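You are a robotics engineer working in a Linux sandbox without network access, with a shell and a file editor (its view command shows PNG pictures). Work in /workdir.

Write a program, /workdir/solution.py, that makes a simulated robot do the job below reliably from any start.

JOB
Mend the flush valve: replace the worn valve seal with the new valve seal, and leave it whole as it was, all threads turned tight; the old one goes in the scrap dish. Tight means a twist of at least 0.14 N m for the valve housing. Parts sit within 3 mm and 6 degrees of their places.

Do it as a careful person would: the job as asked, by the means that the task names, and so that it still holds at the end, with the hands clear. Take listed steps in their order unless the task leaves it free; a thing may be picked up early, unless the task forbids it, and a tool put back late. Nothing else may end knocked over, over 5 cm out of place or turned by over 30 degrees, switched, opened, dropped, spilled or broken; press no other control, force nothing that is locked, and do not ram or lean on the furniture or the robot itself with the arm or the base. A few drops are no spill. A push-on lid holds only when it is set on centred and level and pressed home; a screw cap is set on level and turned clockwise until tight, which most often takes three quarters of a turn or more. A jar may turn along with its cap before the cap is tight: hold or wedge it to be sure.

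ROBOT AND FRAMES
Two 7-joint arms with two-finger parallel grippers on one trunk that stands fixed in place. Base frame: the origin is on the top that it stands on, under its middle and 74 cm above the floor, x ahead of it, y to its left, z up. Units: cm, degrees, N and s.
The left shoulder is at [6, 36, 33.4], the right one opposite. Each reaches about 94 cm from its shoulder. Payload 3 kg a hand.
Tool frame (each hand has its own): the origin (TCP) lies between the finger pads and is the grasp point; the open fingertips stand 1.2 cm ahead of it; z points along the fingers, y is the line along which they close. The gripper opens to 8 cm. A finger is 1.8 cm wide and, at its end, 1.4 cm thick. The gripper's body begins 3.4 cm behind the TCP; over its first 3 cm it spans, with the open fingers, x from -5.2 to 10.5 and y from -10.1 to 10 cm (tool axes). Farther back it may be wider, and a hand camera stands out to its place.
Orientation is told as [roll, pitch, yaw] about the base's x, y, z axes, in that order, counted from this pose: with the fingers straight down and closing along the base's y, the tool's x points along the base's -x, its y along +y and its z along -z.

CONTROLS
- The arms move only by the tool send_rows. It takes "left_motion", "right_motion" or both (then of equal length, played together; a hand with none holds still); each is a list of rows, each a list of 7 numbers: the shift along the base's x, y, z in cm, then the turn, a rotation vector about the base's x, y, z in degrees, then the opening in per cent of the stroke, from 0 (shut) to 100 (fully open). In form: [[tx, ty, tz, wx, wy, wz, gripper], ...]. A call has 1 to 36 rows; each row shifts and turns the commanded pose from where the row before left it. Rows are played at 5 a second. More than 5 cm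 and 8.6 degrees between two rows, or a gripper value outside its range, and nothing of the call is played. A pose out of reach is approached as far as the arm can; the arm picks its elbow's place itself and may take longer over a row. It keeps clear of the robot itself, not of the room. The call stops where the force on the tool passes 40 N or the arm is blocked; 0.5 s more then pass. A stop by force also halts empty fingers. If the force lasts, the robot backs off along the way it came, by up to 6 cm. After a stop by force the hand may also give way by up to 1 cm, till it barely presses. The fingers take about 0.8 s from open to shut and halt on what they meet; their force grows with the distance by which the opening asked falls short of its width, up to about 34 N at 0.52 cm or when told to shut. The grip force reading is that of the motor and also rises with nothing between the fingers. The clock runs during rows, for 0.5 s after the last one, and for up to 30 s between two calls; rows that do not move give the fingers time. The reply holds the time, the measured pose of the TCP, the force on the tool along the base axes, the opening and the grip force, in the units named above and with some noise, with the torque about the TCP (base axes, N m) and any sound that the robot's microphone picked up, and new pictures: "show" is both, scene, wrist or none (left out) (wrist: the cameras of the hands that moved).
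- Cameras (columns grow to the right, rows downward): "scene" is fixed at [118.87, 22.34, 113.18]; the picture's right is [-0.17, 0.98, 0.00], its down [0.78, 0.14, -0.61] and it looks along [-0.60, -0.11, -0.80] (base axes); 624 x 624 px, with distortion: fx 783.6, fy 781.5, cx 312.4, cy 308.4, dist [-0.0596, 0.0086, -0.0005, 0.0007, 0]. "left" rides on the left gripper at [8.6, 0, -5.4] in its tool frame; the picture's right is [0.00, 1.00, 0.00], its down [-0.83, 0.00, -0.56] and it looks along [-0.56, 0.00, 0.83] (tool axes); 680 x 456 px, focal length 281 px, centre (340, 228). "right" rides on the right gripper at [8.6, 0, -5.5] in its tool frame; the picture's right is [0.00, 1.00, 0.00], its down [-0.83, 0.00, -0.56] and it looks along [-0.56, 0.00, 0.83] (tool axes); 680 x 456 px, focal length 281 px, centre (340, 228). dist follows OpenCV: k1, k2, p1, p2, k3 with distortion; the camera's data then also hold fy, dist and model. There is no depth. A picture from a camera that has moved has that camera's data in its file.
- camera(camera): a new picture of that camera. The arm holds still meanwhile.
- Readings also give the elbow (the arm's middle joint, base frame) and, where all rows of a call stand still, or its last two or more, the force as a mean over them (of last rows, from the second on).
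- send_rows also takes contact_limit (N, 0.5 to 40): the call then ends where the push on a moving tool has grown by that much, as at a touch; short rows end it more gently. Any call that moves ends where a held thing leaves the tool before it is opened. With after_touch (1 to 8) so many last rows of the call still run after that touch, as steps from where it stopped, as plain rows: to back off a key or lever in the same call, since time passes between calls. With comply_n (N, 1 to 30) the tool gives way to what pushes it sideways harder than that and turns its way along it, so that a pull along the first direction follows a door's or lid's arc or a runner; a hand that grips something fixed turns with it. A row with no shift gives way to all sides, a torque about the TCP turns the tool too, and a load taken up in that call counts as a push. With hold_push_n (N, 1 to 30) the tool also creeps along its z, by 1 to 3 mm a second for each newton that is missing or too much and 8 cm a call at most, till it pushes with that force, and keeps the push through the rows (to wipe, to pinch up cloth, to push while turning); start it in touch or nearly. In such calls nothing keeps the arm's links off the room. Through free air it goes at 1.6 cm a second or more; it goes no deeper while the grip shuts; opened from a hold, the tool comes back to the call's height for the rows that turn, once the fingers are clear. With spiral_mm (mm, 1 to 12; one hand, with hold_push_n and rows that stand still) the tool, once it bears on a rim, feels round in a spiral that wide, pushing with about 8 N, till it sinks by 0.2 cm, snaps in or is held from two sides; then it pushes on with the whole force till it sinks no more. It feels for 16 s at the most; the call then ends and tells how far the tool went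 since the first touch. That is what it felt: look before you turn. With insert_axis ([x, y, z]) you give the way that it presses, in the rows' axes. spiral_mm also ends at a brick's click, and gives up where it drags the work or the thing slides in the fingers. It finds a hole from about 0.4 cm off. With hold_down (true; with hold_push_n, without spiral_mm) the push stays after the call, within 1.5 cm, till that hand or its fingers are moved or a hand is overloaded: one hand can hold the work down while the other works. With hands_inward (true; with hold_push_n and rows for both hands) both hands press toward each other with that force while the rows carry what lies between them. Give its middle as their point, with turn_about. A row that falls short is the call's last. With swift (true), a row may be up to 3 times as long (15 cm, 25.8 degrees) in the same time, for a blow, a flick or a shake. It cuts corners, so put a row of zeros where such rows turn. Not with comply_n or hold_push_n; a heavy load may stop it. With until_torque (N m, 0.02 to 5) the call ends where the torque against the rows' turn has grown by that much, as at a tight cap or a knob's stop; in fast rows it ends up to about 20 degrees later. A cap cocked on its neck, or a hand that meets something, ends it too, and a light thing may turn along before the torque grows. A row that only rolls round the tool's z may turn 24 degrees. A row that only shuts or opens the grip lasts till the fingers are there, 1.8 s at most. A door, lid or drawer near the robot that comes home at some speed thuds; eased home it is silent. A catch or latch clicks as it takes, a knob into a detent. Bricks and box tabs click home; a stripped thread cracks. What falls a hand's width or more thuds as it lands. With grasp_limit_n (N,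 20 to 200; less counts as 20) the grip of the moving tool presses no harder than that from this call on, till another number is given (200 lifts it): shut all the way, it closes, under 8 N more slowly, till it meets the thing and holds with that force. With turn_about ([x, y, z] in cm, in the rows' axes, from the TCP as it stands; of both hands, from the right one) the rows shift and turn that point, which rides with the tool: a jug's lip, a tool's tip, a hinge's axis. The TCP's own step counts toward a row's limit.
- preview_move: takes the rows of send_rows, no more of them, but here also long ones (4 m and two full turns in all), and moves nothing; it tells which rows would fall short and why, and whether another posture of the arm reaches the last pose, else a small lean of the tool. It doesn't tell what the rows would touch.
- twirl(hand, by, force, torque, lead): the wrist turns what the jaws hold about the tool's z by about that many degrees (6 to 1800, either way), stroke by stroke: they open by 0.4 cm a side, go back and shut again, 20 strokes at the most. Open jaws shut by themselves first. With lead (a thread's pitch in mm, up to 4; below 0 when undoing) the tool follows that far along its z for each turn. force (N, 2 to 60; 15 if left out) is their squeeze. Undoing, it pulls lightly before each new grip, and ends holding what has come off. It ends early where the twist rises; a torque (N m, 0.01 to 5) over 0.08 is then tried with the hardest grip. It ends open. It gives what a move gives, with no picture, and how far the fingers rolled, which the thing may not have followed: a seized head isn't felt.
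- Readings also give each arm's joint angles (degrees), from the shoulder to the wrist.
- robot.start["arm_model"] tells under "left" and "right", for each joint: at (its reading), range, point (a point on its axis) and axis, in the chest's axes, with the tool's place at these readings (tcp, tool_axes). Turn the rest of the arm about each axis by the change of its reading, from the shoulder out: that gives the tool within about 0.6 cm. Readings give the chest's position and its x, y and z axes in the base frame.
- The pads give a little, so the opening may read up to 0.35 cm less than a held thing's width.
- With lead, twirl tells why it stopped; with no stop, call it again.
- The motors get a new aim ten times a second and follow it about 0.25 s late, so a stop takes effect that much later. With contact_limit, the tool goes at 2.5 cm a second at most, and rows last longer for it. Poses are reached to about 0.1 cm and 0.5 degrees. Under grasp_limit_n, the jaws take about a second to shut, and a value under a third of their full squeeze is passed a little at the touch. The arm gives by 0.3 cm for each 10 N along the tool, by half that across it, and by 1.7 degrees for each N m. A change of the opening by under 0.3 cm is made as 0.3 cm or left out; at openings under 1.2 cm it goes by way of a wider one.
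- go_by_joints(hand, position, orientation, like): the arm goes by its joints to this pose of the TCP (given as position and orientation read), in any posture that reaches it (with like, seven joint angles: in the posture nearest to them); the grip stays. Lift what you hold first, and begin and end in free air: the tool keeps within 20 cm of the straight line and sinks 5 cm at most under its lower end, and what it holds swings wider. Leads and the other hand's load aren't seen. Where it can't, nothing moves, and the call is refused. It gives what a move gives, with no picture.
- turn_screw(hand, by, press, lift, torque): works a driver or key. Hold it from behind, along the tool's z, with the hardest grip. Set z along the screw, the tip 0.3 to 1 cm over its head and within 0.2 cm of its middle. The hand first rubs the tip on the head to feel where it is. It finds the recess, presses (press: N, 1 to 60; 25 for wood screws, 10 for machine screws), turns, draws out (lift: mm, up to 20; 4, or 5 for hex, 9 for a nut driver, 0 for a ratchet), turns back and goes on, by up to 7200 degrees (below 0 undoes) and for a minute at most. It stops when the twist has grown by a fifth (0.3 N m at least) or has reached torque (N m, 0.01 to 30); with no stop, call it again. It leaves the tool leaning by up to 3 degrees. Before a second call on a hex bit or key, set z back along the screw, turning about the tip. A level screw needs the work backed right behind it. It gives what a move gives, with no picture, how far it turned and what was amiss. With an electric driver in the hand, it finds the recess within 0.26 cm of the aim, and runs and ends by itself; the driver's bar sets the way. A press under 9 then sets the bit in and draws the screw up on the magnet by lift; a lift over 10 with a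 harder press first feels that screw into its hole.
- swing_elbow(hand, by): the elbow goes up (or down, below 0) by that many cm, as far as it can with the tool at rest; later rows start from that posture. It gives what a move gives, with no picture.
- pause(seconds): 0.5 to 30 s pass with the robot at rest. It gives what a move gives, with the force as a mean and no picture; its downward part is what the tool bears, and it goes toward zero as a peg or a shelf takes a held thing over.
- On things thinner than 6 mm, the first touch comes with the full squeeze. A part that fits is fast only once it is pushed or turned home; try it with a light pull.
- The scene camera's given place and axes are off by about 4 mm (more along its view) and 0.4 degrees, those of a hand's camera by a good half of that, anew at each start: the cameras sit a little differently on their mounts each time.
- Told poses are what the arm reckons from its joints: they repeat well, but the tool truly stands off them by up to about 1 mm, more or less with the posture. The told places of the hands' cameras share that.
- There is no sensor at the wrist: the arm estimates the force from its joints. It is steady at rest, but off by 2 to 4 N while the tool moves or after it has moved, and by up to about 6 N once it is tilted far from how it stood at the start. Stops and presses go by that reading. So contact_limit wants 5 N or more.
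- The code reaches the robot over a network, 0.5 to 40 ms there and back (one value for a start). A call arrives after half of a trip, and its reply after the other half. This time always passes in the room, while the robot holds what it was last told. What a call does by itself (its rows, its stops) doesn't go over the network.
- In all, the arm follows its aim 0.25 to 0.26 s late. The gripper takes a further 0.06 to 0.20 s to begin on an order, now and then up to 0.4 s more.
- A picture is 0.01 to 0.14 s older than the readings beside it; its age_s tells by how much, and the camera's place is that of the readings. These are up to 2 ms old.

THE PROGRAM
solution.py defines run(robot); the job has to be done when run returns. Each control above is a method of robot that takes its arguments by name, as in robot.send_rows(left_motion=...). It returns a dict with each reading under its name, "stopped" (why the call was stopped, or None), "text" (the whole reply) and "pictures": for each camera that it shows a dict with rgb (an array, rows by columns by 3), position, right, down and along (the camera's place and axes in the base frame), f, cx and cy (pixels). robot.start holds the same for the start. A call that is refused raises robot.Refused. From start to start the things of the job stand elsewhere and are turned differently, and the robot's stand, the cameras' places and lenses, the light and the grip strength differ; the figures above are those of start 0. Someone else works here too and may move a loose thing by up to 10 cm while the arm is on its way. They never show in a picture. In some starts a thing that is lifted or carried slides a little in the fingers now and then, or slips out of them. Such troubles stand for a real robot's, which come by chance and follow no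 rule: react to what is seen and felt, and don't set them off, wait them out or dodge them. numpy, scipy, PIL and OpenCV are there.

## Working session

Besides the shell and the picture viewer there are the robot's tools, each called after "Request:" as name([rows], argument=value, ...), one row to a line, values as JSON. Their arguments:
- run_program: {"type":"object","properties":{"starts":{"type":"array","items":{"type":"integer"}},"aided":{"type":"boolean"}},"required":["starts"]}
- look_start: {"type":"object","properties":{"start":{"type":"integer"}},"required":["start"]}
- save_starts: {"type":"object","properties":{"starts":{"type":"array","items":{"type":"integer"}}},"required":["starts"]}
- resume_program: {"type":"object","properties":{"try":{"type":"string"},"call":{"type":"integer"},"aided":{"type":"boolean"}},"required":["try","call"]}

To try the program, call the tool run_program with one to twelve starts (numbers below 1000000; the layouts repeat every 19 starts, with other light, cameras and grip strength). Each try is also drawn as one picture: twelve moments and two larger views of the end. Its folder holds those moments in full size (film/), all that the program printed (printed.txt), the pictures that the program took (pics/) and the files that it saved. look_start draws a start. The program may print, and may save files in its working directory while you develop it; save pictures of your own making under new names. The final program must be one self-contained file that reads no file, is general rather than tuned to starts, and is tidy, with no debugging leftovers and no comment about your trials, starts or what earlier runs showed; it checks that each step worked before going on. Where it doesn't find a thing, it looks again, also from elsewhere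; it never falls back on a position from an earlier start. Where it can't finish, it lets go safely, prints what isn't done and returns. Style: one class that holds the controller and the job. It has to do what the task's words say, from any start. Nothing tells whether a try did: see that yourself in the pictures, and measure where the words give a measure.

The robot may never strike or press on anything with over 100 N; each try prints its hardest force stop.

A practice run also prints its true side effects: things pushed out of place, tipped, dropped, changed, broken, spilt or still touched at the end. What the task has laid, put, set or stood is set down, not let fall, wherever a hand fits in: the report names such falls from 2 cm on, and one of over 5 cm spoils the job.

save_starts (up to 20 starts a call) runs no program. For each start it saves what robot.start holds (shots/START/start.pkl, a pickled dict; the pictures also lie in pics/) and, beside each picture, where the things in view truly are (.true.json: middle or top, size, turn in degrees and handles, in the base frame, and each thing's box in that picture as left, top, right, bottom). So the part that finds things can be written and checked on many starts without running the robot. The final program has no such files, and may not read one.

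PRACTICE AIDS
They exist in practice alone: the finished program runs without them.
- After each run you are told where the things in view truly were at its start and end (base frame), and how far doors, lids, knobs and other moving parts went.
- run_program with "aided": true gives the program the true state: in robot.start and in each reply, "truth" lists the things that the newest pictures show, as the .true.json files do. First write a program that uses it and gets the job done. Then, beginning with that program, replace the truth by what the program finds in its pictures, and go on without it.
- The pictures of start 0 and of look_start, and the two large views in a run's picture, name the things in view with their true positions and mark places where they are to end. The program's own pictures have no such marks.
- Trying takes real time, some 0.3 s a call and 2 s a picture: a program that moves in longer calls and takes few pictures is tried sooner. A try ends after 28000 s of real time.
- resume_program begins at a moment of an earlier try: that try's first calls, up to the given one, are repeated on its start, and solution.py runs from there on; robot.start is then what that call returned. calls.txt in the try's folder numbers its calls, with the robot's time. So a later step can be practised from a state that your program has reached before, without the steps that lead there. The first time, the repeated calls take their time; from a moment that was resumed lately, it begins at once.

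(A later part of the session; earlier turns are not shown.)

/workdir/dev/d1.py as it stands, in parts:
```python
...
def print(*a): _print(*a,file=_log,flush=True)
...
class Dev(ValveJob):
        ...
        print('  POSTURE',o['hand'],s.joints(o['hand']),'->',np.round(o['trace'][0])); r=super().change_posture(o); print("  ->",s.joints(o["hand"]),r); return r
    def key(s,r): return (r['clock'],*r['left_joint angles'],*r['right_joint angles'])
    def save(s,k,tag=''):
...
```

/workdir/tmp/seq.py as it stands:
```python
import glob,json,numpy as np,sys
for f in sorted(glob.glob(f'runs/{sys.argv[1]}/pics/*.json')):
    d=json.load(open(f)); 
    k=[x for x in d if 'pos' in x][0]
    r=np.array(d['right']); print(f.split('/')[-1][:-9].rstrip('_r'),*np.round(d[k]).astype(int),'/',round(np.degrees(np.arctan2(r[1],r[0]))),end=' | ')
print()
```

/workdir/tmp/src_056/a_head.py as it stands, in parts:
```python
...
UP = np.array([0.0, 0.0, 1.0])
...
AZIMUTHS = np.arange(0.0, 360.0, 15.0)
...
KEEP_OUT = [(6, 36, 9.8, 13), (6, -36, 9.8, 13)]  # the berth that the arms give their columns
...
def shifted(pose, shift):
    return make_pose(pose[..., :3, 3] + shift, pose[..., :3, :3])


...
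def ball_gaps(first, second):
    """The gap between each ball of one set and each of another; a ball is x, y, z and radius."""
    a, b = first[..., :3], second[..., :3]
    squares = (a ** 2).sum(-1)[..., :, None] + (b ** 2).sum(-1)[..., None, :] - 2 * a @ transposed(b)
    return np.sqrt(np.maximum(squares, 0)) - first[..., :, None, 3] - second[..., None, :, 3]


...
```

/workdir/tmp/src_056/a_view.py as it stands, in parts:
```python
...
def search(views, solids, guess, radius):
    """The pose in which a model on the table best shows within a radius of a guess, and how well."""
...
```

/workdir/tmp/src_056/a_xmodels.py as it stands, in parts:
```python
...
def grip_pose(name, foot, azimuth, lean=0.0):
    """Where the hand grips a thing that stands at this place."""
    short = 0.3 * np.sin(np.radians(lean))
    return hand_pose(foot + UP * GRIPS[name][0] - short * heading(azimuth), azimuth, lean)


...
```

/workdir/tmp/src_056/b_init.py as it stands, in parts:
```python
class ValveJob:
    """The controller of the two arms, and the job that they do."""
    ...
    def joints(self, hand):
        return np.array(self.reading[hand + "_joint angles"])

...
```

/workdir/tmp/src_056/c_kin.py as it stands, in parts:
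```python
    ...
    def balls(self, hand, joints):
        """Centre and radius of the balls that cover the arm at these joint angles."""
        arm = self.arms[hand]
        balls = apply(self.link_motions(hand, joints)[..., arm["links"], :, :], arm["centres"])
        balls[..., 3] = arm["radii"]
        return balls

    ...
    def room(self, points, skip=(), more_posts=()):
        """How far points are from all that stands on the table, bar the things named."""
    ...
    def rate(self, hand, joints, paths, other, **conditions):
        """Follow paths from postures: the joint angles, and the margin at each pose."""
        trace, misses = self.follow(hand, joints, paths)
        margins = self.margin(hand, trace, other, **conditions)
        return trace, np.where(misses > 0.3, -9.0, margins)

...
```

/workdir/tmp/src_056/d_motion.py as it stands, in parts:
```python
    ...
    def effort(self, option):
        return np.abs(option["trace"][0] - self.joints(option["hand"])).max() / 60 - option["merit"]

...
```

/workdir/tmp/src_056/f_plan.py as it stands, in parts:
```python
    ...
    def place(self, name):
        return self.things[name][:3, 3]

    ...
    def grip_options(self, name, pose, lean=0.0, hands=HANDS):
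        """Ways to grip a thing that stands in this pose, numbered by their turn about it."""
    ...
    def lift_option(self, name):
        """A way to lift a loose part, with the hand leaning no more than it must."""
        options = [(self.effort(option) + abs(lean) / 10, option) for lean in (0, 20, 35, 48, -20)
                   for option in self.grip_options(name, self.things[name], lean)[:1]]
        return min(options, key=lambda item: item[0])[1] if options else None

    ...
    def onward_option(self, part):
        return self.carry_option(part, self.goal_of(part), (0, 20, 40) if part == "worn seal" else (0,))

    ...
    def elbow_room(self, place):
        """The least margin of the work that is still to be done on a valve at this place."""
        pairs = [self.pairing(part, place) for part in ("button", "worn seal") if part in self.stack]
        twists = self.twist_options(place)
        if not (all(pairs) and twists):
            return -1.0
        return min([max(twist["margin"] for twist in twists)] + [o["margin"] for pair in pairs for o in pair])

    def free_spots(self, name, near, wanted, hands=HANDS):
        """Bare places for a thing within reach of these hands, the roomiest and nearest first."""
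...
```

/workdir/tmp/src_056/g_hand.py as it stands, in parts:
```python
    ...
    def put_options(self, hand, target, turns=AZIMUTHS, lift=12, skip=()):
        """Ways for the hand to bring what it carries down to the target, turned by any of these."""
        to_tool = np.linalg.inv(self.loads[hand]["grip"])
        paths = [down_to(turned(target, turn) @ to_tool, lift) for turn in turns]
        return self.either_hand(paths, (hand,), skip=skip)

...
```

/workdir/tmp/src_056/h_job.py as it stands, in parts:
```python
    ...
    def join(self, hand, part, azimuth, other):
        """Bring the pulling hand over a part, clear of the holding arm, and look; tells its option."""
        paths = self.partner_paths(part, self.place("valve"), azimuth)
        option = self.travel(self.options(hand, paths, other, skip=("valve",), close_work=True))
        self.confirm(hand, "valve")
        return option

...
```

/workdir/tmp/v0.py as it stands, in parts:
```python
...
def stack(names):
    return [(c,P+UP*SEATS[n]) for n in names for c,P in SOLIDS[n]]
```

```bash
cd /workdir; cmp solution.py tmp/final_056.py; awk '/STEP 6/{p=1} p' runs/058_start110/log.txt | cut -c1-330 | head -90
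```

```text
STEP 6 put the new seal on call 269 t 426.3
  POSTURE left [ 31.2  31.4  36.9 117.9  35.1  49.8  54.3] -> [ 56. -39. -80. 165. -39.  86.  23.]
   .270 430s l 10  p[19.26, -19.43, 45.98] o[-0.5, 44.9, 15.4] f[2.3, 1.7, -0.6] tz0.2 w6.04 
   .271 432s l 0 {'like': [-3, -25, -12, 124, 15, 100, 48]} p[40.97, 39.75, 46.25] o[0.4, 27.9, 60.2] f[0.9, -1.3, 0.3] tz0.0 w6.04 
   .272 434s l 0 {'like': [27, -32, -46, 145, -12, 93, 35]} p[32.34, 46.06, 29.76] o[8.8, 33.3, 42.5] f[1.9, 1.0, 0.0] tz0.1 w6.04 
   .273 435s l 0 {'like': [56, -39, -80, 165, -39, 86, 23]} p[20.68, 42.14, 13.8] o[-0.4, 48.0, -0.7] f[3.9, 4.3, 0.0] tz0.37 w6.04 
   .274 436s l 2  p[20.71, 42.27, 13.8] o[0.4, 47.9, 0.4] f[3.1, 3.6, -0.2] tz0.38 w6.04 
  -> [ 54.7 -34.7 -77.5 165.2 -36.1  84.   20.5] True
  POSTURE left [ 54.7 -34.7 -77.5 165.2 -36.1  84.   20.5] -> [ 56. -39. -80. 165. -39.  86.  23.]
   .275 437s l 2  p[20.72, 42.27, 13.8] o[0.4, 47.9, 0.4] f[3.1, 3.6, -0.2] tz0.38 w6.04 
   .276 438s l 0 {'like': [56, -39, -80, 165, -39, 86, 23]} p[20.67, 42.19, 13.78] o[0.4, 47.9, 0.4] f[3.3, 3.6, -0.5] tz0.45 w6.04 
   .277 439s l 2  p[20.69, 42.23, 13.77] o[-0.4, 48.0, -0.1] f[3.2, 3.4, -0.9] tz0.41 w6.04 
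  -> [ 54.8 -34.8 -77.7 165.2 -35.9  84.   20.1] True
  POSTURE left [ 54.8 -34.8 -77.7 165.2 -35.9  84.   20.1] -> [ 56. -39. -80. 165. -39.  86.  23.]
   .278 440s l 2  p[20.68, 42.23, 13.77] o[-0.4, 48.0, -0.1] f[3.2, 3.4, -0.9] tz0.44 w6.04 
   .279 440s l 0 {'like': [56, -39, -80, 165, -39, 86, 23]} p[20.68, 42.23, 13.77] o[-0.4, 48.0, -0.1] f[3.2, 3.4, -1.0] tz0.41 w6.04 
   .280 441s l 2  p[20.68, 42.22, 13.77] o[0.4, 47.9, -0.1] f[3.5, 3.4, -0.9] tz0.35 w6.04 
  -> [ 54.9 -34.6 -77.3 165.4 -36.1  83.9  20.3] True
Setback: no hand gets to work at the seal
   .281 443s l 5  p[20.69, 42.21, 18.99] o[0.4, 47.9, -0.1] f[2.7, 3.7, -1.5] tz0.27 w6.04 
Setback: no hand gets to work at the seal
  POSTURE left [ 37.2 -34.5 -54.4 165.1 -26.7  90.9  13.8] -> [ 56. -39. -80. 165. -39.  86.  23.]
   .282 447s l 9  p[20.64, 42.15, 47.42] o[0.4, 47.8, 0.0] f[2.0, 2.8, -1.6] tz0.21 w6.04 
   .283 449s l 0 {'like': [56, -39, -80, 165, -39, 86, 23]} p[20.67, 42.19, 13.82] o[-0.2, 48.2, -0.2] f[2.5, 4.3, 1.1] tz0.49 w6.04 
   .284 450s l 2  p[20.71, 42.18, 13.78] o[-0.2, 48.1, -0.1] f[2.2, 4.1, 0.9] tz0.47 w6.04 
  -> [ 55.1 -34.7 -77.8 165.1 -35.9  84.   20.2] True
  POSTURE left [ 55.1 -34.7 -77.8 165.1 -35.9  84.   20.2] -> [ 56. -39. -80. 165. -39.  86.  23.]
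   .285 450s l 2  p[20.71, 42.18, 13.78] o[-0.2, 48.1, -0.1] f[2.2, 4.1, 0.9] tz0.47 w6.04 
   .286 451s l 0 {'like': [56, -39, -80, 165, -39, 86, 23]} p[20.71, 42.18, 13.78] o[-0.2, 48.1, -0.1] f[2.2, 4.1, 0.9] tz0.48 w6.04 
   .287 452s l 2  p[20.61, 42.2, 13.79] o[-0.2, 48.1, -0.2] f[2.8, 3.9, 0.6] tz0.47 w6.04 
  -> [ 54.8 -34.8 -77.6 165.3 -36.   84.1  20.2] True
  POSTURE left [ 54.8 -34.8 -77.6 165.3 -36.   84.1  20.2] -> [ 56. -39. -80. 165. -39.  86.  23.]
   .288 453s l 2  p[20.61, 42.2, 13.79] o[-0.2, 48.1, -0.1] f[2.8, 3.8, 0.6] tz0.49 w6.04 
   .289 454s l 0 {'like': [56, -39, -80, 165, -39, 86, 23]} p[20.61, 42.2, 13.79] o[-0.2, 48.1, -0.1] f[2.8, 3.9, 0.6] tz0.49 w6.04 
   .290 455s l 2  p[20.74, 42.19, 13.78] o[-0.2, 48.1, -0.1] f[2.3, 3.5, 0.2] tz0.37 w6.04 
  -> [ 55.1 -34.7 -77.8 165.1 -35.9  84.   20.2] True
Setback: no hand gets to work at the seal
   .291 457s l 5  p[20.76, 42.19, 18.94] o[0.4, 48.0, 0.3] f[2.4, 2.9, -2.1] tz0.25 w6.04 
Setback: no hand gets to work at the seal
  POSTURE left [ 37.5 -34.2 -54.8 164.9 -26.6  90.7  14. ] -> [ 56. -39. -80. 165. -39.  86.  23.]
   .292 460s l 9  p[20.72, 42.16, 47.35] o[0.5, 47.9, 0.4] f[2.8, 3.5, -1.4] tz0.42 w6.04 
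   .293 462s l 0 {'like': [56, -39, -80, 165, -39, 86, 23]} p[20.74, 42.22, 13.8] o[0.0, 48.0, 0.1] f[3.3, 4.2, 0.2] tz0.36 w6.04 
   .294 463s l 2  p[20.64, 42.21, 13.79] o[0.0, 48.0, 0.1] f[3.8, 3.8, 0.0] tz0.45 w6.04 
  -> [ 54.7 -34.9 -77.5 165.3 -36.1  84.   20.3] True
  POSTURE left [ 54.7 -34.9 -77.5 165.3 -36.1  84.   20.3] -> [ 56. -39. -80. 165. -39.  86.  23.]
   .295 464s l 2  p[20.64, 42.21, 13.79] o[0.0, 48.0, 0.1] f[3.8, 3.8, 0.1] tz0.44 w6.04 
   .296 465s l 0 {'like': [56, -39, -80, 165, -39, 86, 23]} p[20.64, 42.21, 13.79] o[0.0, 48.0, 0.1] f[3.8, 3.8, 0.1] tz0.44 w6.04 
   .297 466s l 2  p[20.71, 42.2, 13.77] o[0.0, 48.0, 0.1] f[3.1, 3.4, 0.4] tz0.43 w6.04 
  -> [ 55.  -34.7 -77.7 165.2 -35.9  83.9  20.3] True
  POSTURE left [ 55.  -34.7 -77.7 165.2 -35.9  83.9  20.3] -> [ 56. -39. -80. 165. -39.  86.  23.]
   .298 467s l 2  p[20.71, 42.2, 13.77] o[0.0, 48.0, 0.1] f[3.1, 3.3, 0.3] tz0.44 w6.04 
   .299 467s l 0 {'like': [56, -39, -80, 165, -39, 86, 23]} p[20.71, 42.2, 13.77] o[0.0, 48.0, 0.1] f[3.1, 3.3, 0.4] tz0.43 w6.04 
   .300 468s l 2  p[20.67, 42.21, 13.78] o[0.0, 48.0, 0.1] f[3.2, 3.6, 0.1] tz0.46 w6.04 
  -> [ 54.8 -34.8 -77.6 165.3 -36.   84.   20.3] True
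Setback: no hand gets to work at the seal
   .301 470s l 5  p[20.65, 42.21, 18.98] o[0.0, 48.0, 0.1] f[2.7, 3.0, -1.7] tz0.19 w6.04 
Setback: no hand gets to work at the seal
  POSTURE left [ 37.1 -34.5 -54.6 165.  -26.5  90.9  13.8] -> [ 56. -39. -80. 165. -39.  86.  23.]
   .302 474s l 9  p[20.65, 42.21, 47.4] o[0.0, 47.9, 0.2] f[1.9, 3.0, -2.6] tz0.25 w6.04 
   .303 476s l 0 {'like': [56, -39, -80, 165, -39, 86, 23]} p[20.69, 42.18, 13.8] o[0.2, 48.2, 0.1] f[3.8, 3.0, 0.6] tz0.33 w6.04 
   .304 477s l 2  p[20.7, 42.19, 13.81] o[0.1, 48.1, 0.1] f[3.9, 2.8, 0.5] tz0.33 w6.04 
  -> [ 55.  -34.8 -77.6 165.2 -36.   84.1  20.4] True
  POSTURE left [ 55.  -34.8 -77.6 165.2 -36.   84.1  20.4] -> [ 56. -39. -80. 165. -39.  86.  23.]
   .305 478s l 2  p[20.7, 42.19, 13.81] o[0.2, 48.1, 0.1] f[3.8, 2.8, 0.5] tz0.33 w6.04 
   .306 478s l 0 {'like': [56, -39, -80, 165, -39, 86, 23]} p[20.7, 42.19, 13.81] o[0.1, 48.1, 0.1] f[3.9, 2.8, 0.5] tz0.33 w6.04 
   .307 479s l 2  p[20.71, 42.21, 13.73] o[0.2, 48.1, 0.1] f[3.6, 2.8, 1.0] tz0.32 w6.04 
  -> [ 55.3 -34.6 -77.9 165.2 -36.1  83.9  20.4] True
  POSTURE left [ 55.3 -34.6 -77.9 165.2 -36.1  83.9  20.4] -> [ 56. -39. -80. 165. -39.  86.  23.]
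   .308 480s l 2  p[20.71, 42.2, 13.73] o[0.1, 48.1, 0.1] f[3.5, 2.9, 1.1] tz0.32 w6.04 
   .309 481s l 0 {'like': [56, -39, -80, 165, -39, 86, 23]} p[20.73, 42.21, 13.82] o[0.1, 48.0, 0.1] f[2.6, 3.0, 0.6] tz0.24 w6.04 
   .310 482s l 2  p[20.63, 42.21, 13.75] o[0.2, 48.1, 0.1] f[2.9, 2.2, 0.4] tz0.23 w6.04 
  -> [ 55.  -34.7 -77.7 165.3 -36.1  84.   20.3] True
Setback: no hand gets to work at the seal
   .311 484s l 5  p[20.65, 42.24, 18.98] o[0.2, 48.1, 0.1] f[2.7, 3.0, -3.1] tz0.37 w6.04 
Setback: no hand gets to work at the seal
  POSTURE left [ 37.2 -34.5 -54.7 165.  -26.6  90.9  13.8] -> [ 56. -39. -80. 165. -39.  86.  23.]
   .312 487s l 9  p[20.61, 42.18, 47.32] o[0.2, 48.0, 0.1] f[2.8, 2.1, -2.2] tz0.32 w6.04 
   .313 489s l 0 {'like': [56, -39, -80, 165, -39, 86, 23]} p[20.69, 42.22, 13.74] o[0.0, 48.2, 0.2] f[3.6, 3.2, 0.5] tz0.44 w6.04 
   .314 490s l 2  p[20.68, 42.19, 13.81] o[-0.1, 47.7, -0.3] f[3.6, 2.5, 0.4] tz0.33 w6.04 
  -> [ 54.5 -35.1 -77.3 165.4 -36.3  84.   20.3] True
  POSTURE left [ 54.5 -35.1 -77.3 165.4 -36.3  84.   20.3] -> [ 56. -39. -80. 165. -39.  86.  23.]
   .315 491s l 2  p[20.68, 42.19, 13.82] o[-0.1, 47.7, -0.3] f[3.6, 2.5, 0.4] tz0.34 w6.04 
   .316 492s l 0 {'like': [56, -39, -80, 165, -39, 86, 23]} p[20.68, 42.19, 13.82] o[-0.1, 47.7, -0.3] f[3.6, 2.5, 0.5] tz0.32 w6.04 
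   .317 493s l 2  p[20.7, 42.18, 13.73] o[0.1, 48.2, 0.4] f[2.7, 2.7, 0.4] tz0.31 w6.04 
  -> [ 55.2 -34.5 -78.  165.1 -35.8  83.9  20.4] True
  POSTURE left [ 55.2 -34.5 -78.  165.1 -35.8  83.9  20.4] -> [ 56. -39. -80. 165. -39.  86.  23.]
   .318 494s l 2  p[20.7, 42.18, 13.73] o[0.0, 48.2, 0.4] f[2.7, 2.7, 0.4] tz0.33 w6.04 
   .319 494s l 0 {'like': [56, -39, -80, 165, -39, 86, 23]} p[20.7, 42.18, 13.73] o[0.0, 48.2, 0.4] f[2.7, 2.8, 0.4] tz0.31 w6.04 
   .320 495s l 2  p[20.7, 42.18, 13.81] o[-0.1, 47.7, -0.3] f[2.8, 2.7, -0.2] tz0.29 w6.04 
  -> [ 54.4 -35.1 -77.2 165.4 -36.2  84.1  20.2] True
```

```bash
cd /workdir && ls runs/058_start110/*.pkl | grep -v "/v" | head -30; cat > tmp/q1.py <<'EOF'
import pickle,glob,time,sys
exec(''.join(open(f).read() for f in sorted(glob.glob('src/[a-y]_*.py'))))
np.set_printoptions(precision=1,suppress=True,linewidth=200)
def load(f):
    j=ValveJob.__new__(ValveJob); j.__dict__.update(pickle.load(open(f,'rb'))); return j
def parts(j,hand,q,other,skip=()):
    arm=j.arms[hand]; count=arm['arm_count']; b=j.balls(hand,q); c,r=b[...,:3],arm['radii']
    g=j.room(c,skip,KEEP_OUT)-r-1; g[:count]=np.minimum(g[:count]-1.5,c[:count,2]-r[:count]-1); g[:3]=99
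    s=ball_gaps(b[9:],b[:4]).min(-1)-1.5
    sl=np.minimum(q-arm['limits'][:,0],arm['limits'][:,1]-q)
    return f'room {g.min():.1f}#{g.argmin()} self {s.min():.1f}#{s.argmin()+9} slack {(sl.min()-4)/4:.1f}#{sl.argmin()}'
if __name__=='__main__':
    j=load('runs/058_start110/full_r280.pkl'); j.shunned=[]
    print(j.arms['left']['limits'].T, j.place('seal'))
    for lean in (0,10,20,28,35,42,48,55,62,-20):
        o=j.grip_options('seal',j.things['seal'],lean)
        print(lean,[(x['hand'],int(AZIMUTHS[x['number']]),round(x['margin'],1)) for x in o])
    o=j.lift_option('seal')
    for q in o['trace']: print(q,parts(j,'left',q,None,('seal','tray')))
    tr,m=j.rate('left',j.joints('left')[None],o['path'][None],o['other'],**o['conditions'])
    for q,mm in zip(tr[0],m[0]): print(q,round(mm,1),parts(j,'left',q,None,('seal','tray')))
EOF
python tmp/q1.py; sed -n '/^def down_to/,/^$/p;/^def hand_pose/,/^$/p' src/a_*.py
```

```text
runs/058_start110/full_0.pkl
runs/058_start110/full_1.pkl
runs/058_start110/full_2.pkl
runs/058_start110/full_3.pkl
runs/058_start110/full_4.pkl
runs/058_start110/full_5.pkl
runs/058_start110/full_6.pkl
runs/058_start110/full_r280.pkl
runs/058_start110/full_r281.pkl
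runs/058_start110/full_r290.pkl
runs/058_start110/full_r291.pkl
runs/058_start110/full_r300.pkl
runs/058_start110/full_r301.pkl
runs/058_start110/full_r310.pkl
runs/058_start110/full_r311.pkl
runs/058_start110/full_r320.pkl
runs/058_start110/full_r321.pkl
runs/058_start110/state_0.pkl
runs/058_start110/state_1.pkl
runs/058_start110/state_2.pkl
runs/058_start110/state_3.pkl
runs/058_start110/state_4.pkl
runs/058_start110/state_5.pkl
runs/058_start110/state_6.pkl
runs/058_start110/state_6_r280.pkl
runs/058_start110/state_6_r281.pkl
runs/058_start110/state_6_r290.pkl
runs/058_start110/state_6_r291.pkl
runs/058_start110/state_6_r300.pkl
runs/058_start110/state_6_r301.pkl
[[-164.  -99. -164.   30. -164.  -33. -209.]
 [ 164.   99.  164.  174.  164.  179.  119.]] [20.5 42.2  0.4]
0 []
10 []
20 []
28 []
35 []
42 [('left', 195, np.float64(0.2))]
48 [('left', 180, np.float64(0.9))]
55 [('left', 180, np.float64(0.2))]
62 []
-20 []
[ 56.5 -38.7 -80.1 164.8 -38.5  86.4  23. ] room 2.3#13 self 2.0#31 slack 1.3#3
[ 68.6 -32.9 -94.2 164.4 -41.1  77.   22.6] room 1.6#14 self 1.8#9 slack 1.4#3
[  84.4  -32.8 -112.3  162.6  -45.7   70.    24.7] room 0.9#14 self 2.0#9 slack 1.9#3
[  95.   -39.2 -126.   159.2  -53.1   67.2   29.4] room 0.9#14 self 3.6#9 slack 2.7#3
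[ 54.9 -34.6 -77.5 165.2 -35.9  83.9  20.2] 1.2 room 2.3#13 self 2.0#31 slack 1.2#3
[ 68.9 -27.  -92.7 165.1 -36.8  73.3  18.6] 1.2 room 1.6#14 self 2.2#9 slack 1.2#3
[  88.9  -27.1 -114.6  163.2  -40.9   66.    20.8] -9.0 room 0.9#14 self 2.3#9 slack 1.7#3
[  99.   -35.7 -128.6  159.6  -50.1   64.    27.1] 0.9 room 0.9#14 self 3.8#9 slack 2.6#3
def hand_pose(position, azimuth, lean=0.0):
    """The hand leans from upright till it points along the azimuth; its camera is on that side."""
    return make_pose(position, spin(UP, azimuth + 180) @ spin(SIDEWAYS, lean) @ FINGERS_DOWN)

def down_to(pose, height):
    """The path straight down to a pose from this far above it."""
    return polyline(shifted(pose, UP * height), pose)
```

```bash
cd /workdir && python tmp/seq.py 056_start108; grep -n "go_by_joints" runs/056_start108/calls.txt | cut -d: -f2 | tr '\n' ';'; echo; grep -n "POSTURE\|STEP\|Setback\|like" runs/058_start108/log.txt | cut -c1-200
```

```text
000 49 32 39 / 90 | 000 61 -36 30 / 90 | 000_s 133 44 94 / 121 | 008 22 -12 55 / 150 | 012 55 -9 53 / 180 | 015 51 -46 53 / 165 | 021 20 7 55 / 105 | 025 52 2 53 / 135 | 028 49 39 53 / 135 | 035 53 -14 31 / 30 | 040 45 10 28 / -10 | 049 45 10 23 / -10 | 055 46 10 19 / -10 | 058 46 10 24 / -10 | 060 46 10 24 / -10 | 070 35 -11 19 / -11 | 077 35 -11 19 / -11 | 081 42 10 33 / 15 | 084 42 10 22 / 15 | 096 37 6 17 / 55 | 106 36 -2 17 / 111 | 115 36 -2 17 / 111 | 124 36 -2 17 / 111 | 133 36 -2 17 / 111 | 142 36 -2 17 / 111 | 151 36 -2 17 / 111 | 160 36 -2 17 / 111 | 169 36 -2 17 / 111 | 174 42 10 17 / 15 | 176 42 10 19 / 15 | 181 61 8 27 / 16 | 187 61 8 27 / 16 | 193 40 -6 30 / 153 | 196 40 -6 22 / 153 | 202 40 -6 16 / 153 | 223 -3 15 24 / -90 | 230 -3 15 24 / -90 | 241 44 -16 31 / 0 | 244 43 0 32 / 160 | 247 44 -1 27 / 160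 | 287 53 15 23 / 147 | 288 53 15 23 / 147 | 294 54 16 24 / 147 | 300 6 -19 22 / 105 | 303 6 -19 13 / 105 | 309 5 -19 10 / 105 | 313 41 -18 21 / 105 | 319 41 -18 22 / 105 | 323 38 -14 19 / 75 | 326 38 -14 10 / 75 | 331 38 -14 7 / 74 | 335 39 -5 25 / 138 | 342 38 -5 22 / 138 | 365 38 -6 19 / 138 | 367 38 -6 21 / 138 | 371 38 -6 24 / 138 | 372 38 -6 24 / 138 | 375 38 -5 30 / 135 | 389 -20 22 24 / 30 | 392 -20 22 15 / 30 | 397 -20 22 11 / 30 | 407 42 9 29 / 14 | 419 42 9 16 / 14 | 422 42 9 24 / 14 | 423 42 9 24 / 14 | 427 63 9 27 / 0 | 430 63 9 19 / 0 | 435 63 9 15 / 0 | 439 53 1 33 / -90 | 450 53 1 24 / -90 | 451 53 1 24 / -90 | 454 52 -1 33 / -105 | 457 53 -1 22 / -105 | 470 53 -1 17 / -105 | 479 53 -1 17 / -105 | 488 53 -1 17 / -105 | 496 53 -1 17 / -105 | 505 53 -1 17 / -105 | 513 53 -1 17 / -105 | 521 53 -1 17 / -105 | 530 51 7 17 / -48 | 538 50 8 17 / -39 | 542 39 -13 19 / -45 | 545 39 -13 10 / -45 | 550 39 -13 7 / -45 | 555 52 5 25 / -66 | 565 52 5 24 / -66 | 566 52 5 24 / -66 | 569 53 3 29 / -81 | 572 53 3 23 / -82 | 580 52 6 29 / -60 | 587 52 6 29 / -60 | 
175 278.2 s go_by_joints;176 280.4 s go_by_joints;177 281.7 s go_by_joints;178 284.0 s go_by_joints;180 296.5 s go_by_joints;185 302.8 s go_by_joints;186 304.6 s go_by_joints;197 317.0 s go_by_joints;198 318.6 s go_by_joints;199 321.5 s go_by_joints;200 324.8 s go_by_joints;201 326.0 s go_by_joints;202 328.1 s go_by_joints;256 424.8 s go_by_joints;257 426.4 s go_by_joints;339 532.9 s go_by_joints;340 535.9 s go_by_joints;341 539.6 s go_by_joints;355 556.8 s go_by_joints;356 558.5 s go_by_joints;357 560.4 s go_by_joints;358 562.2 s go_by_joints;
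1:STEP 0 look over the table call 0 t 0.0
16:STEP 1 pull the button off call 26 t 37.1
51:STEP 2 unscrew the housing call 64 t 108.3
153:STEP 3 lift the plunger off call 159 t 238.0
166:  POSTURE right [ 26.7   4.5  18.2 127.9  -1.9  47.6 -49.2] -> [  4. -47. 100. 124.  56.  60. -17.]
168:   .175 279s r 0 {'like': [14, -19, 31, 105, 17, 88, -29]} p[33.55, 3.3, 54.33] o[5.4, -5.8, 72.5] f[0.4, 0.3, -0.9] tz-0.03 w1.66 
169:   .176 281s r 0 {'like': [13, -26, -18, 115, 29, 110, -38]} p[39.79, -29.94, 55.47] o[40.2, -8.4, 38.5] f[-1.8, 1.2, -1.3] tz-0.06 w1.66 
170:   .177 282s r 0 {'like': [34, -33, 1, 130, 22, 122, -25]} p[19.86, -16.13, 48.14] o[38.6, 22.6, 72.5] f[-0.1, 0.4, -0.8] tz-0.09 w1.66 
171:   .178 285s r 0 {'like': [86, -82, 16, 151, -1, 151, -56]} p[2.91, -39.6, 45.28] o[25.4, 35.5, 146.1] f[0.5, 1.2, -0.9] tz0.0 w1.66 
174:  POSTURE right [ 86.5 -82.3  15.7 151.5  -0.9 150.6 -55.5] -> [  4. -47. 100. 124.  56.  60. -17.]
176:   .180 288s r 0 {'like': [57, -79, 55, 125, 14, 115, -44]} p[-16.12, -17.05, 46.46] o[-34.5, 25.1, 119.6] f[-1.0, 1.6, 0.4] tz-0.13 w1.66 
181:  POSTURE right [ 25.9 -82.5  70.7 127.3  59.  103.  -81. ] -> [   4.  -47.  101.  125.   56.   60. -137.]
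183:   .184 295s r 0 {'like': [39, -76, 68, 131, 53, 99, -101]} p[-20.47, -3.41, 31.39] o[4.5, 11.1, -176.3] f[-0.6, 0.2, 0.3] tz0.03 w1.66 
184:   .185 297s r 0 {'like': [4, -47, 101, 125, 56, 60, -137]} p[-12.01, 14.97, 18.13] o[-0.3, 0.0, -150.5] f[-0.7, 1.1, -0.7] tz-0.09 w1.66 
194:STEP 4 pull the worn seal off call 194 t 306.7
195:  POSTURE right [   2.5  -43.2  102.7  124.7   52.5   57.4 -135.5] -> [ 64.  18. -56. 149. 104. 100.  23.]
199:  POSTURE right [   2.4  -43.2  102.7  124.7   52.5   57.4 -135.5] -> [ 64.  18. -56. 149. 104. 100.  23.]
201:   .197 312s r 0 {'like': [28, -61, 67, 118, 45, 74, -81]} p[-17.36, 11.9, 42.95] o[-20.9, 5.0, 163.1] f[-0.6, -0.8, -0.1] tz-0.01 w3.35 
202:   .198 315s r 0 {'like': [53, -78, 31, 112, 38, 91, -26]} p[-22.51, -13.67, 69.03] o[-28.4, -35.4, 127.8] f[-1.0, 0.6, -0.3] tz0.02 w3.35 
203:   .199 317s r 0 {'like': [32, -80, 23, 112, 63, 51, -7]} p[-13.99, -9.12, 89.8] o[106.4, -80.5, -19.6] f[-1.2, 3.7, -1.2] tz-0.06 w3.35 
204:   .200 318s r 0 {'like': [30, -49, 3, 117, 68, 46, -1]} p[-12.69, -8.82, 90.12] o[104.6, -79.8, -18.7] f[-0.6, 2.7, -1.9] tz0.14 w3.35 stopped (right hand): the arm was blocked (arm near the robo
205:Setback: the right arm was stopped on its way: stopped (right hand): the arm was blocked (arm near the robot's body); the commanded pose is now the measured one
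206:  POSTURE right [ 66.2 -64.1  25.1 116.7  12.6  30.3  21.8] -> [ 64.  18. -56. 149. 104. 100.  23.]
208:   .202 322s r 0 {'like': [60, -67, -4, 133, 38, 31, 29]} p[21.57, -13.06, 83.0] o[89.1, -23.3, -12.4] f[-0.1, 3.1, -2.0] tz0.0 w3.35 
209:   .203 324s r 0 {'like': [62, -35, -45, 149, 83, 58, 54]} p[43.93, -10.46, 44.91] o[178.4, 89.9, 88.4] f[-0.5, 3.2, -1.7] tz0.15 w3.35 
251:STEP 5 lay the worn seal in the scrap dish call 245 t 402.1
263:STEP 6 put the new seal on call 257 t 417.8
264:  POSTURE left [ -3.9  25.4  13.2 117.2  36.5  66.1  39.4] -> [ 47.  19.  33. 131.  18.  33.  79.]
266:   .259 423s l 0 {'like': [11, -5, 10, 134, 35, 71, 48]} p[43.9, 11.95, 28.14] o[-0.4, 35.0, 45.7] f[-0.3, 2.1, 0.7] tz0.23 w5.89 
267:   .260 425s l 0 {'like': [47, 19, 33, 131, 18, 33, 79]} p[11.52, -17.55, 13.79] o[0.2, 19.6, 15.1] f[0.4, 1.2, 1.3] tz0.22 w5.89 
347:STEP 7 push the seal home with the plunger call 341 t 526.4
349:  POSTURE right [  78.4   45.1 -149.2  133.4   21.    87.6  -34.5] -> [  4. -46. 101. 124.  55.  60. -17.]
351:   .345 537s r 0 {'like': [69, 21, -103, 126, 19, 75, -26]} p[45.92, -58.74, 29.5] o[2.5, 14.8, -19.0] f[-0.1, 0.5, -0.5] tz0.05 w2.31 
352:   .346 539s r 0 {'like': [59, -4, -58, 119, 16, 63, -18]} p[60.17, -30.48, 35.45] o[16.9, -4.2, 11.3] f[-1.0, -0.2, -0.2] tz-0.1 w2.31 
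353:   .347 540s r 0 {'like': [46, -20, -35, 113, 11, 63, -5]} p[58.57, -25.74, 54.04] o[22.1, -20.6, 7.8] f[-1.3, 0.6, 0.5] tz-0.07 w2.31 
354:   .348 541s r 0 {'like': [53, -35, -20, 107, 8, 74, -19]} p[43.35, -14.48, 69.99] o[9.9, -36.5, 48.5] f[-1.0, 0.6, 0.1] tz0.04 w2.31 
357:  POSTURE right [ 51.1 -34.4 -18.9 107.3   9.   73.4 -19.6] -> [  4. -46. 101. 124.  55.  60. -17.]
359:   .350 545s r 0 {'like': [50, -45, 9, 97, 25, 54, -23]} p[12.92, -3.88, 94.28] o[-33.1, -71.7, 109.2] f[-1.2, 0.9, -1.1] tz0.03 w2.31 
360:   .351 547s r 0 {'like': [53, -62, 12, 101, 28, 37, -24]} p[-0.75, -17.47, 102.7] o[-128.0, -69.9, -155.8] f[-0.5, 3.6, -3.4] tz-0.01 w2.31 
361:   .352 548s r 0 {'like': [53, -66, 16, 101, 28, 37, -21]} p[-7.72, -19.42, 102.25] o[-131.0, -66.9, -150.2] f[-1.1, 4.0, -2.9] tz-0.14 w2.31 
364:  POSTURE right [ 52.1 -66.   15.7 100.7  29.2  37.2 -21.4] -> [  4. -46. 101. 124.  55.  60. -17.]
366:   .354 552s r 0 {'like': [59, -76, 49, 97, 32, 39, -2]} p[-47.79, -21.93, 81.39] o[-96.1, -60.7, -157.8] f[-0.4, 2.9, -2.4] tz0.11 w2.31 
380:  POSTURE right [  2.4 -43.5 102.6 124.5  52.4  57.5  -0.3] -> [ -2.   6.  46. 128.  -6.  48.  15.]
382:   .368 575s r 0 {'like': [19, -38, 82, 91, 20, 97, -4]} p[-21.96, 10.45, 47.62] o[-17.6, 4.9, 103.3] f[-0.7, 0.7, 0.8] tz-0.12 w1.66 
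385:  POSTURE right [ 18.5 -37.2  83.1  91.2  19.1  97.4  -3.4] -> [ -2.   6.  46. 128.  -6.  48.  15.]
389:  POSTURE right [ 18.5 -37.2  83.1  91.3  19.2  97.3  -3.4] -> [ -2.   6.  46. 128.  -6.  48.  15.]
391:   .371 580s r 0 {'like': [20, -41, 72, 86, 7, 77, -7]} p[-17.79, 17.35, 63.13] o[-37.5, -21.1, 112.6] f[-0.8, 1.1, 1.2] tz-0.16 w1.66 
394:  POSTURE right [ 20.3 -40.   72.5  86.2   6.6  76.9  -6.5] -> [ 17.   4.  28. 128.  -3.  48. -17.]
396:   .373 584s r 0 {'like': [16, -47, 70, 93, 20, 84, -20]} p[-13.99, 16.46, 55.56] o[-29.1, -8.1, 110.6] f[-1.7, 0.4, -0.7] tz0.04 w1.66 
397:   .374 587s r 0 {'like': [54, -55, 85, 87, 38, 86, -21]} p[-56.29, -22.45, 42.66] o[-19.4, -3.6, 164.3] f[-0.7, -0.5, -0.2] tz0.03 w1.66 
398:   .375 589s r 0 {'like': [83, -47, 71, 82, 53, 105, 4]} p[-49.86, -52.63, 54.88] o[5.6, -3.9, 163.3] f[-0.5, 0.7, 0.5] tz0.04 w1.66 
399:   .376 590s r 0 {'like': [96, -48, 61, 55, 29, 111, 3]} p[-37.86, -64.77, 73.09] o[-25.4, -26.0, -177.2] f[-0.5, -0.3, -0.7] tz-0.13 w1.66 
400:   .377 593s r 0 {'like': [74, -47, 30, 66, 7, 121, -3]} p[-17.87, -27.06, 84.19] o[-23.7, -30.1, 117.5] f[-2.0, 1.2, 0.0] tz-0.18 w1.66 
401:   .378 595s r 0 {'like': [52, -46, -1, 78, -15, 131, -10]} p[17.0, -32.2, 81.36] o[-10.0, -16.4, 51.0] f[-1.2, 1.0, 0.7] tz-0.04 w1.66 
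402:   .379 597s r 0 {'like': [11, -36, 28, 92, 14, 116, -15]} p[21.14, -6.84, 69.04] o[-4.6, -2.9, 56.2] f[-0.6, -1.1, 0.2] tz0.12 w1.66 
403:   .380 598s r 0 {'like': [3, -33, 38, 108, 25, 90, -13]} p[28.28, 3.22, 57.47] o[3.3, -9.3, 53.3] f[0.5, -0.4, 1.2] tz0.02 w1.66 
404:   .381 600s r 0 {'like': [16, -6, 27, 107, 3, 79, -21]} p[44.04, 1.38, 45.65] o[-0.1, -0.3, 63.5] f[-0.2, -0.8, 0.8] tz-0.03 w1.66 
409:Setback: the plunger has slid in the fingers
447:STEP 8 set the housing on call 424 t 656.2
472:STEP 9 turn the housing tight call 450 t 693.1
571:STEP 10 press the button on call 540 t 827.1
600:STEP 11 stand the valve back in its place call 571 t 876.2
601:STEP 12 take the hands clear call 571 t 876.2
```

View /workdir/runs/056_start108/film.png

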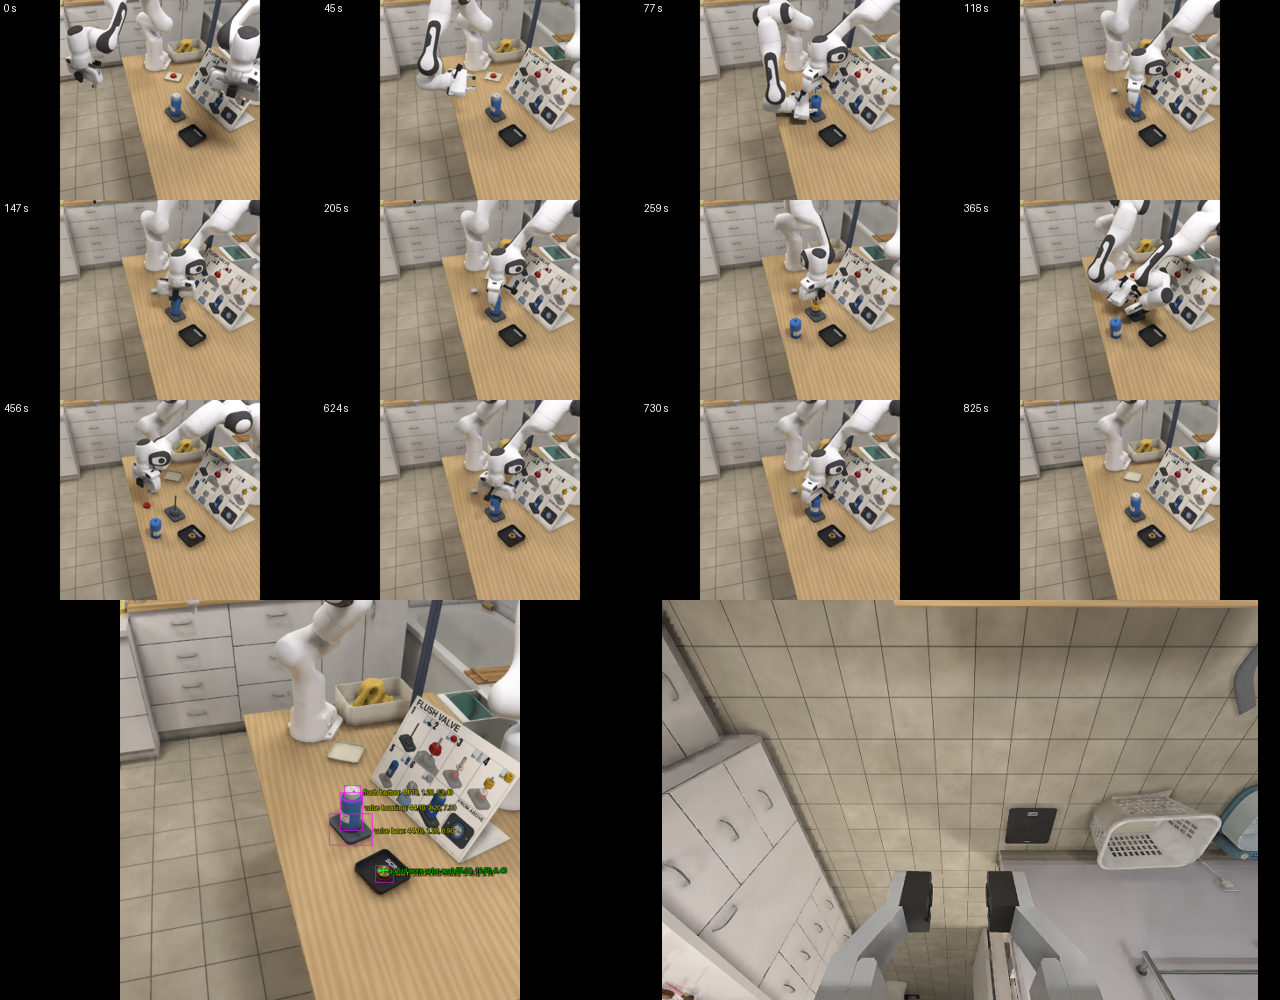

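```bash
cd /workdir && python - <<'EOF'
import glob,re,json,numpy as np
for f in sorted(glob.glob('runs/0[45]*/log.txt')):
    P=[list(map(float,m.group(1).split(','))) for l in open(f) if l.startswith('   .') and (m:=re.search(r' p\[([^\]]+)\]',l))]
    if P:
        P=np.array(P)
        if P[:,0].min()<8 or P[:,2].max()>65: print(f,P[:,0].min(),P[:,2].max(),(P[:,0]<5).sum())
print()
for d in sorted(glob.glob('runs/05[026]_*')):
    P=np.array([json.load(open(f))['position'] for f in glob.glob(d+'/pics/*_[lr]*.json')])
    print(d[5:],P[:,0].min().round(),end='; ')
print()
for i in range(19):
    T={}
    for f in glob.glob(f'shots/{i}/pics/*.true.json'):
        t=json.load(open(f)); t=t if isinstance(t,list) else t.get('things',t)
        for x in t:
            if x['name'] in('valve base','new valve seal','scrap dish'): T[x['name'][-4:]]=np.round(x.get('centre',x.get('top'))[:2]).astype(int).tolist()
    print(i,T)
EOF
sed -n '/^def sweep/,/^def /p' src/a_*.py
```

```text
runs/049_start62/log.txt 6.67 58.77 0
runs/058_start108/log.txt -56.29 102.7 44

050_start76 12.0; 050_start77 18.0; 050_start78 8.0; 050_start79 22.0; 050_start80 19.0; 050_start81 2.0; 050_start82 15.0; 050_start83 20.0; 050_start84 21.0; 050_start85 8.0; 050_start86 20.0; 050_start87 21.0; 052_start88 16.0; 052_start89 -5.0; 052_start90 20.0; 052_start91 17.0; 052_start92 21.0; 052_start93 20.0; 052_start94 13.0; 052_start95 21.0; 052_start96 21.0; 052_start97 10.0; 052_start98 17.0; 052_start99 16.0; 056_start100 3.0; 056_start101 20.0; 056_start102 21.0; 056_start103 19.0; 056_start104 8.0; 056_start105 16.0; 056_start106 20.0; 056_start107 14.0; 056_start108 -20.0; 056_start109 18.0; 056_start110 17.0; 056_start111 20.0; 
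0 {'base': [41, 9], 'seal': [14, -9], 'dish': [53, 25]}
1 {'base': [34, -1], 'seal': [20, -16], 'dish': [60, 23]}
2 {'base': [9, 19], 'seal': [23, 36], 'dish': [20, -16]}
3 {'base': [43, 9], 'seal': [18, -13], 'dish': [58, 24]}
4 {'base': [40, -5], 'seal': [17, -14], 'dish': [65, 27]}
5 {'base': [7, 16], 'seal': [20, 40], 'dish': [18, -20]}
6 {'base': [43, -4], 'seal': [17, -14], 'dish': [65, 28]}
7 {'base': [49, -17], 'seal': [44, -33], 'dish': [40, 26]}
8 {'base': [53, 9], 'seal': [24, -15], 'dish': [62, 27]}
9 {'base': [36, 4], 'seal': [11, -19], 'dish': [52, 19]}
10 {'base': [41, 6], 'seal': [14, -9], 'dish': [56, 26]}
11 {'base': [53, -14], 'seal': [45, -36], 'dish': [44, 16]}
12 {'base': [39, 10], 'seal': [19, -15], 'dish': [60, 26]}
13 {'base': [44, 1], 'seal': [11, -18], 'dish': [54, 17]}
14 {'base': [48, -8], 'seal': [53, -38], 'dish': [20, 3]}
15 {'base': [21, 18], 'seal': [20, 42], 'dish': [18, -20]}
16 {'base': [50, -15], 'seal': [40, -35], 'dish': [47, 25]}
17 {'base': [53, 8], 'seal': [25, -13], 'dish': [63, 29]}
18 {'base': [28, 4], 'seal': [14, -11], 'dish': [55, 27]}
def sweep(pivot, first, second, long_way):
    """Poses that swing round an upright pivot, the hand turning the short or the long way."""
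    ends = []
    for pose in (first, second):
        x, y, _ = pose[:3, 3] - pivot
        ends.append(np.array([np.hypot(x, y), np.degrees(np.arctan2(y, x)), pose[2, 3], *stance(pose)]))
    change = ends[1] - ends[0]
    twist = wrapped(change[3] - change[1])
    change[3] = change[1] + twist - 360 * np.sign(twist) * long_way
    around = np.radians(change[1]) * max(ends[0][0], ends[1][0])
    count = int(max(np.linalg.norm([change[0], around, change[2]]) / 4, np.hypot(*change[3:]) / 7.5)) + 1
    radius, bearing, z, azimuth, lean = (ends[0] + np.linspace(0, 1, count + 1)[:, None] * change).T
    points = at_height(pivot, 0) + radius[:, None] * heading(bearing) + z[:, None] * UP
    return hand_pose(points, azimuth, lean)


def padded(paths):
```

```bash
cd /workdir && cat > tmp/q2.py <<'EOF'
exec(open('tmp/q1.py').read().split("if __name__")[0])
j=load('runs/058_start108/full_3.pkl'); print({k:v[:2,3] for k,v in j.things.items()},j.stack)
hand='right'; name='plunger'; valve=j.place('valve')
pose=grip_pose('plunger',valve+UP*4.8,153); j.loads[hand]=dict(name=name,grip=np.linalg.inv(pose)@shifted(j.things['valve'],UP*4.8),upright=.7)
del j.stack['plunger']; j.reading['right_joint angles']=[26.7,4.5,18.2,127.9,-1.9,47.6,-49.2]
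print('room',j.elbow_room(valve))
for rank,t in enumerate(j.free_spots(name,valve,13,(hand,))[:70]):
    o=j.put_options(hand,t,AZIMUTHS[::2])
    if not o: print(rank,t[:2,3],'-'); continue
    j.things[name]=t; on=j.onward_option(name)
    print(rank,t[:2,3],'effort',round(j.effort(o[0]),1),'room',round(j.elbow_room(valve),1),'onward',on and round(on['margin'],1),'seal',j.lift_option('seal') is not None); del j.things[name]
EOF
time python tmp/q2.py
```

```text
{'valve': array([44. ,  1.4]), 'tray': array([ 11.4, -17.6]), 'seal': array([ 11.4, -17.6]), 'dish': array([54.5, 16.7]), 'button': array([ 32.3, -19.4]), 'housing': array([62.9,  0.2])} {'plunger': 4.8, 'worn seal': 3.4, 'base': 0.0}
room 1.944292785636863
0 [ 46.5 -16.5] effort -2.3 room -1.0 onward 5.0 seal True
1 [30.  -7.5] effort -0.7 room 0.5 onward 3.0 seal True
2 [ 49.5 -13.5] effort -2.2 room -1.0 onward 4.7 seal True
3 [72.  10.5] -
4 [ 42.  -13.5] effort -2.4 room -1.0 onward 3.9 seal True
5 [ 43.5 -19.5] effort -2.3 room -1.0 onward 3.6 seal True
6 [ 52.5 -10.5] effort -2.7 room -1.0 onward 4.8 seal True
7 [55.5 -7.5] effort -1.5 room -1.0 onward 1.6 seal True
8 [34.5 -9. ] effort -2.2 room 0.1 onward 3.1 seal True
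9 [30. -3.] effort 0.1 room 0.9 onward 1.3 seal True
10 [ 25.5 -10.5] -
11 [40.5 15. ] effort 0.7 room 1.9 onward 1.3 seal True
12 [ 31.5 -31.5] -
13 [ 37.5 -12. ] effort -2.2 room -1.0 onward 3.2 seal True
14 [31.5  1.5] effort 1.5 room 1.9 onward 0.4 seal True
15 [37.5 12. ] effort 1.7 room 0.9 onward 0.3 seal True
16 [49.5 31.5] -
17 [ 46.5 -10.5] effort -1.8 room -1.0 onward 2.7 seal True
18 [-12.  15.] effort -0.2 room 1.9 onward 2.3 seal True
19 [34.5  9. ] -
20 [69.  13.5] effort 1.2 room 1.9 onward 3.2 seal True
21 [67.5  9. ] effort 0.9 room 1.9 onward 1.3 seal True
22 [42. 21.] -
23 [ 40.5 -22.5] effort -0.8 room 0.3 onward 3.9 seal True
24 [ 30. -12.] effort 1.5 room 0.9 onward 0.9 seal True
25 [ 34.5 -28.5] effort 1.7 room 0.9 onward 4.0 seal True
26 [25.5 -6. ] effort 2.2 room 1.9 onward 0.4 seal True
27 [ 25.5 -15. ] -
28 [-7.5 16.5] effort 1.8 room 1.9 onward 0.3 seal True
29 [45.  25.5] -
30 [21. -9.] -
31 [ 37.5 -25.5] effort 0.6 room 0.3 onward 4.2 seal True
32 [-15.  12.] effort 0.3 room 1.9 onward 1.9 seal True
33 [ 30. -27.] -
34 [-9. 12.] -
35 [-3. 18.] -
36 [ -6.  -13.5] -
37 [-4.5 13.5] -
38 [-12.   9.] -
39 [ -9.  -10.5] -
40 [-18.   9.] effort 1.9 room 1.9 onward 3.0 seal True
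41 [-12.   -7.5] -
42 [-6. 21.] -
43 [-21.   6.] -
real	0m18.389s
user	0m18.073s
sys	0m0.470s
```

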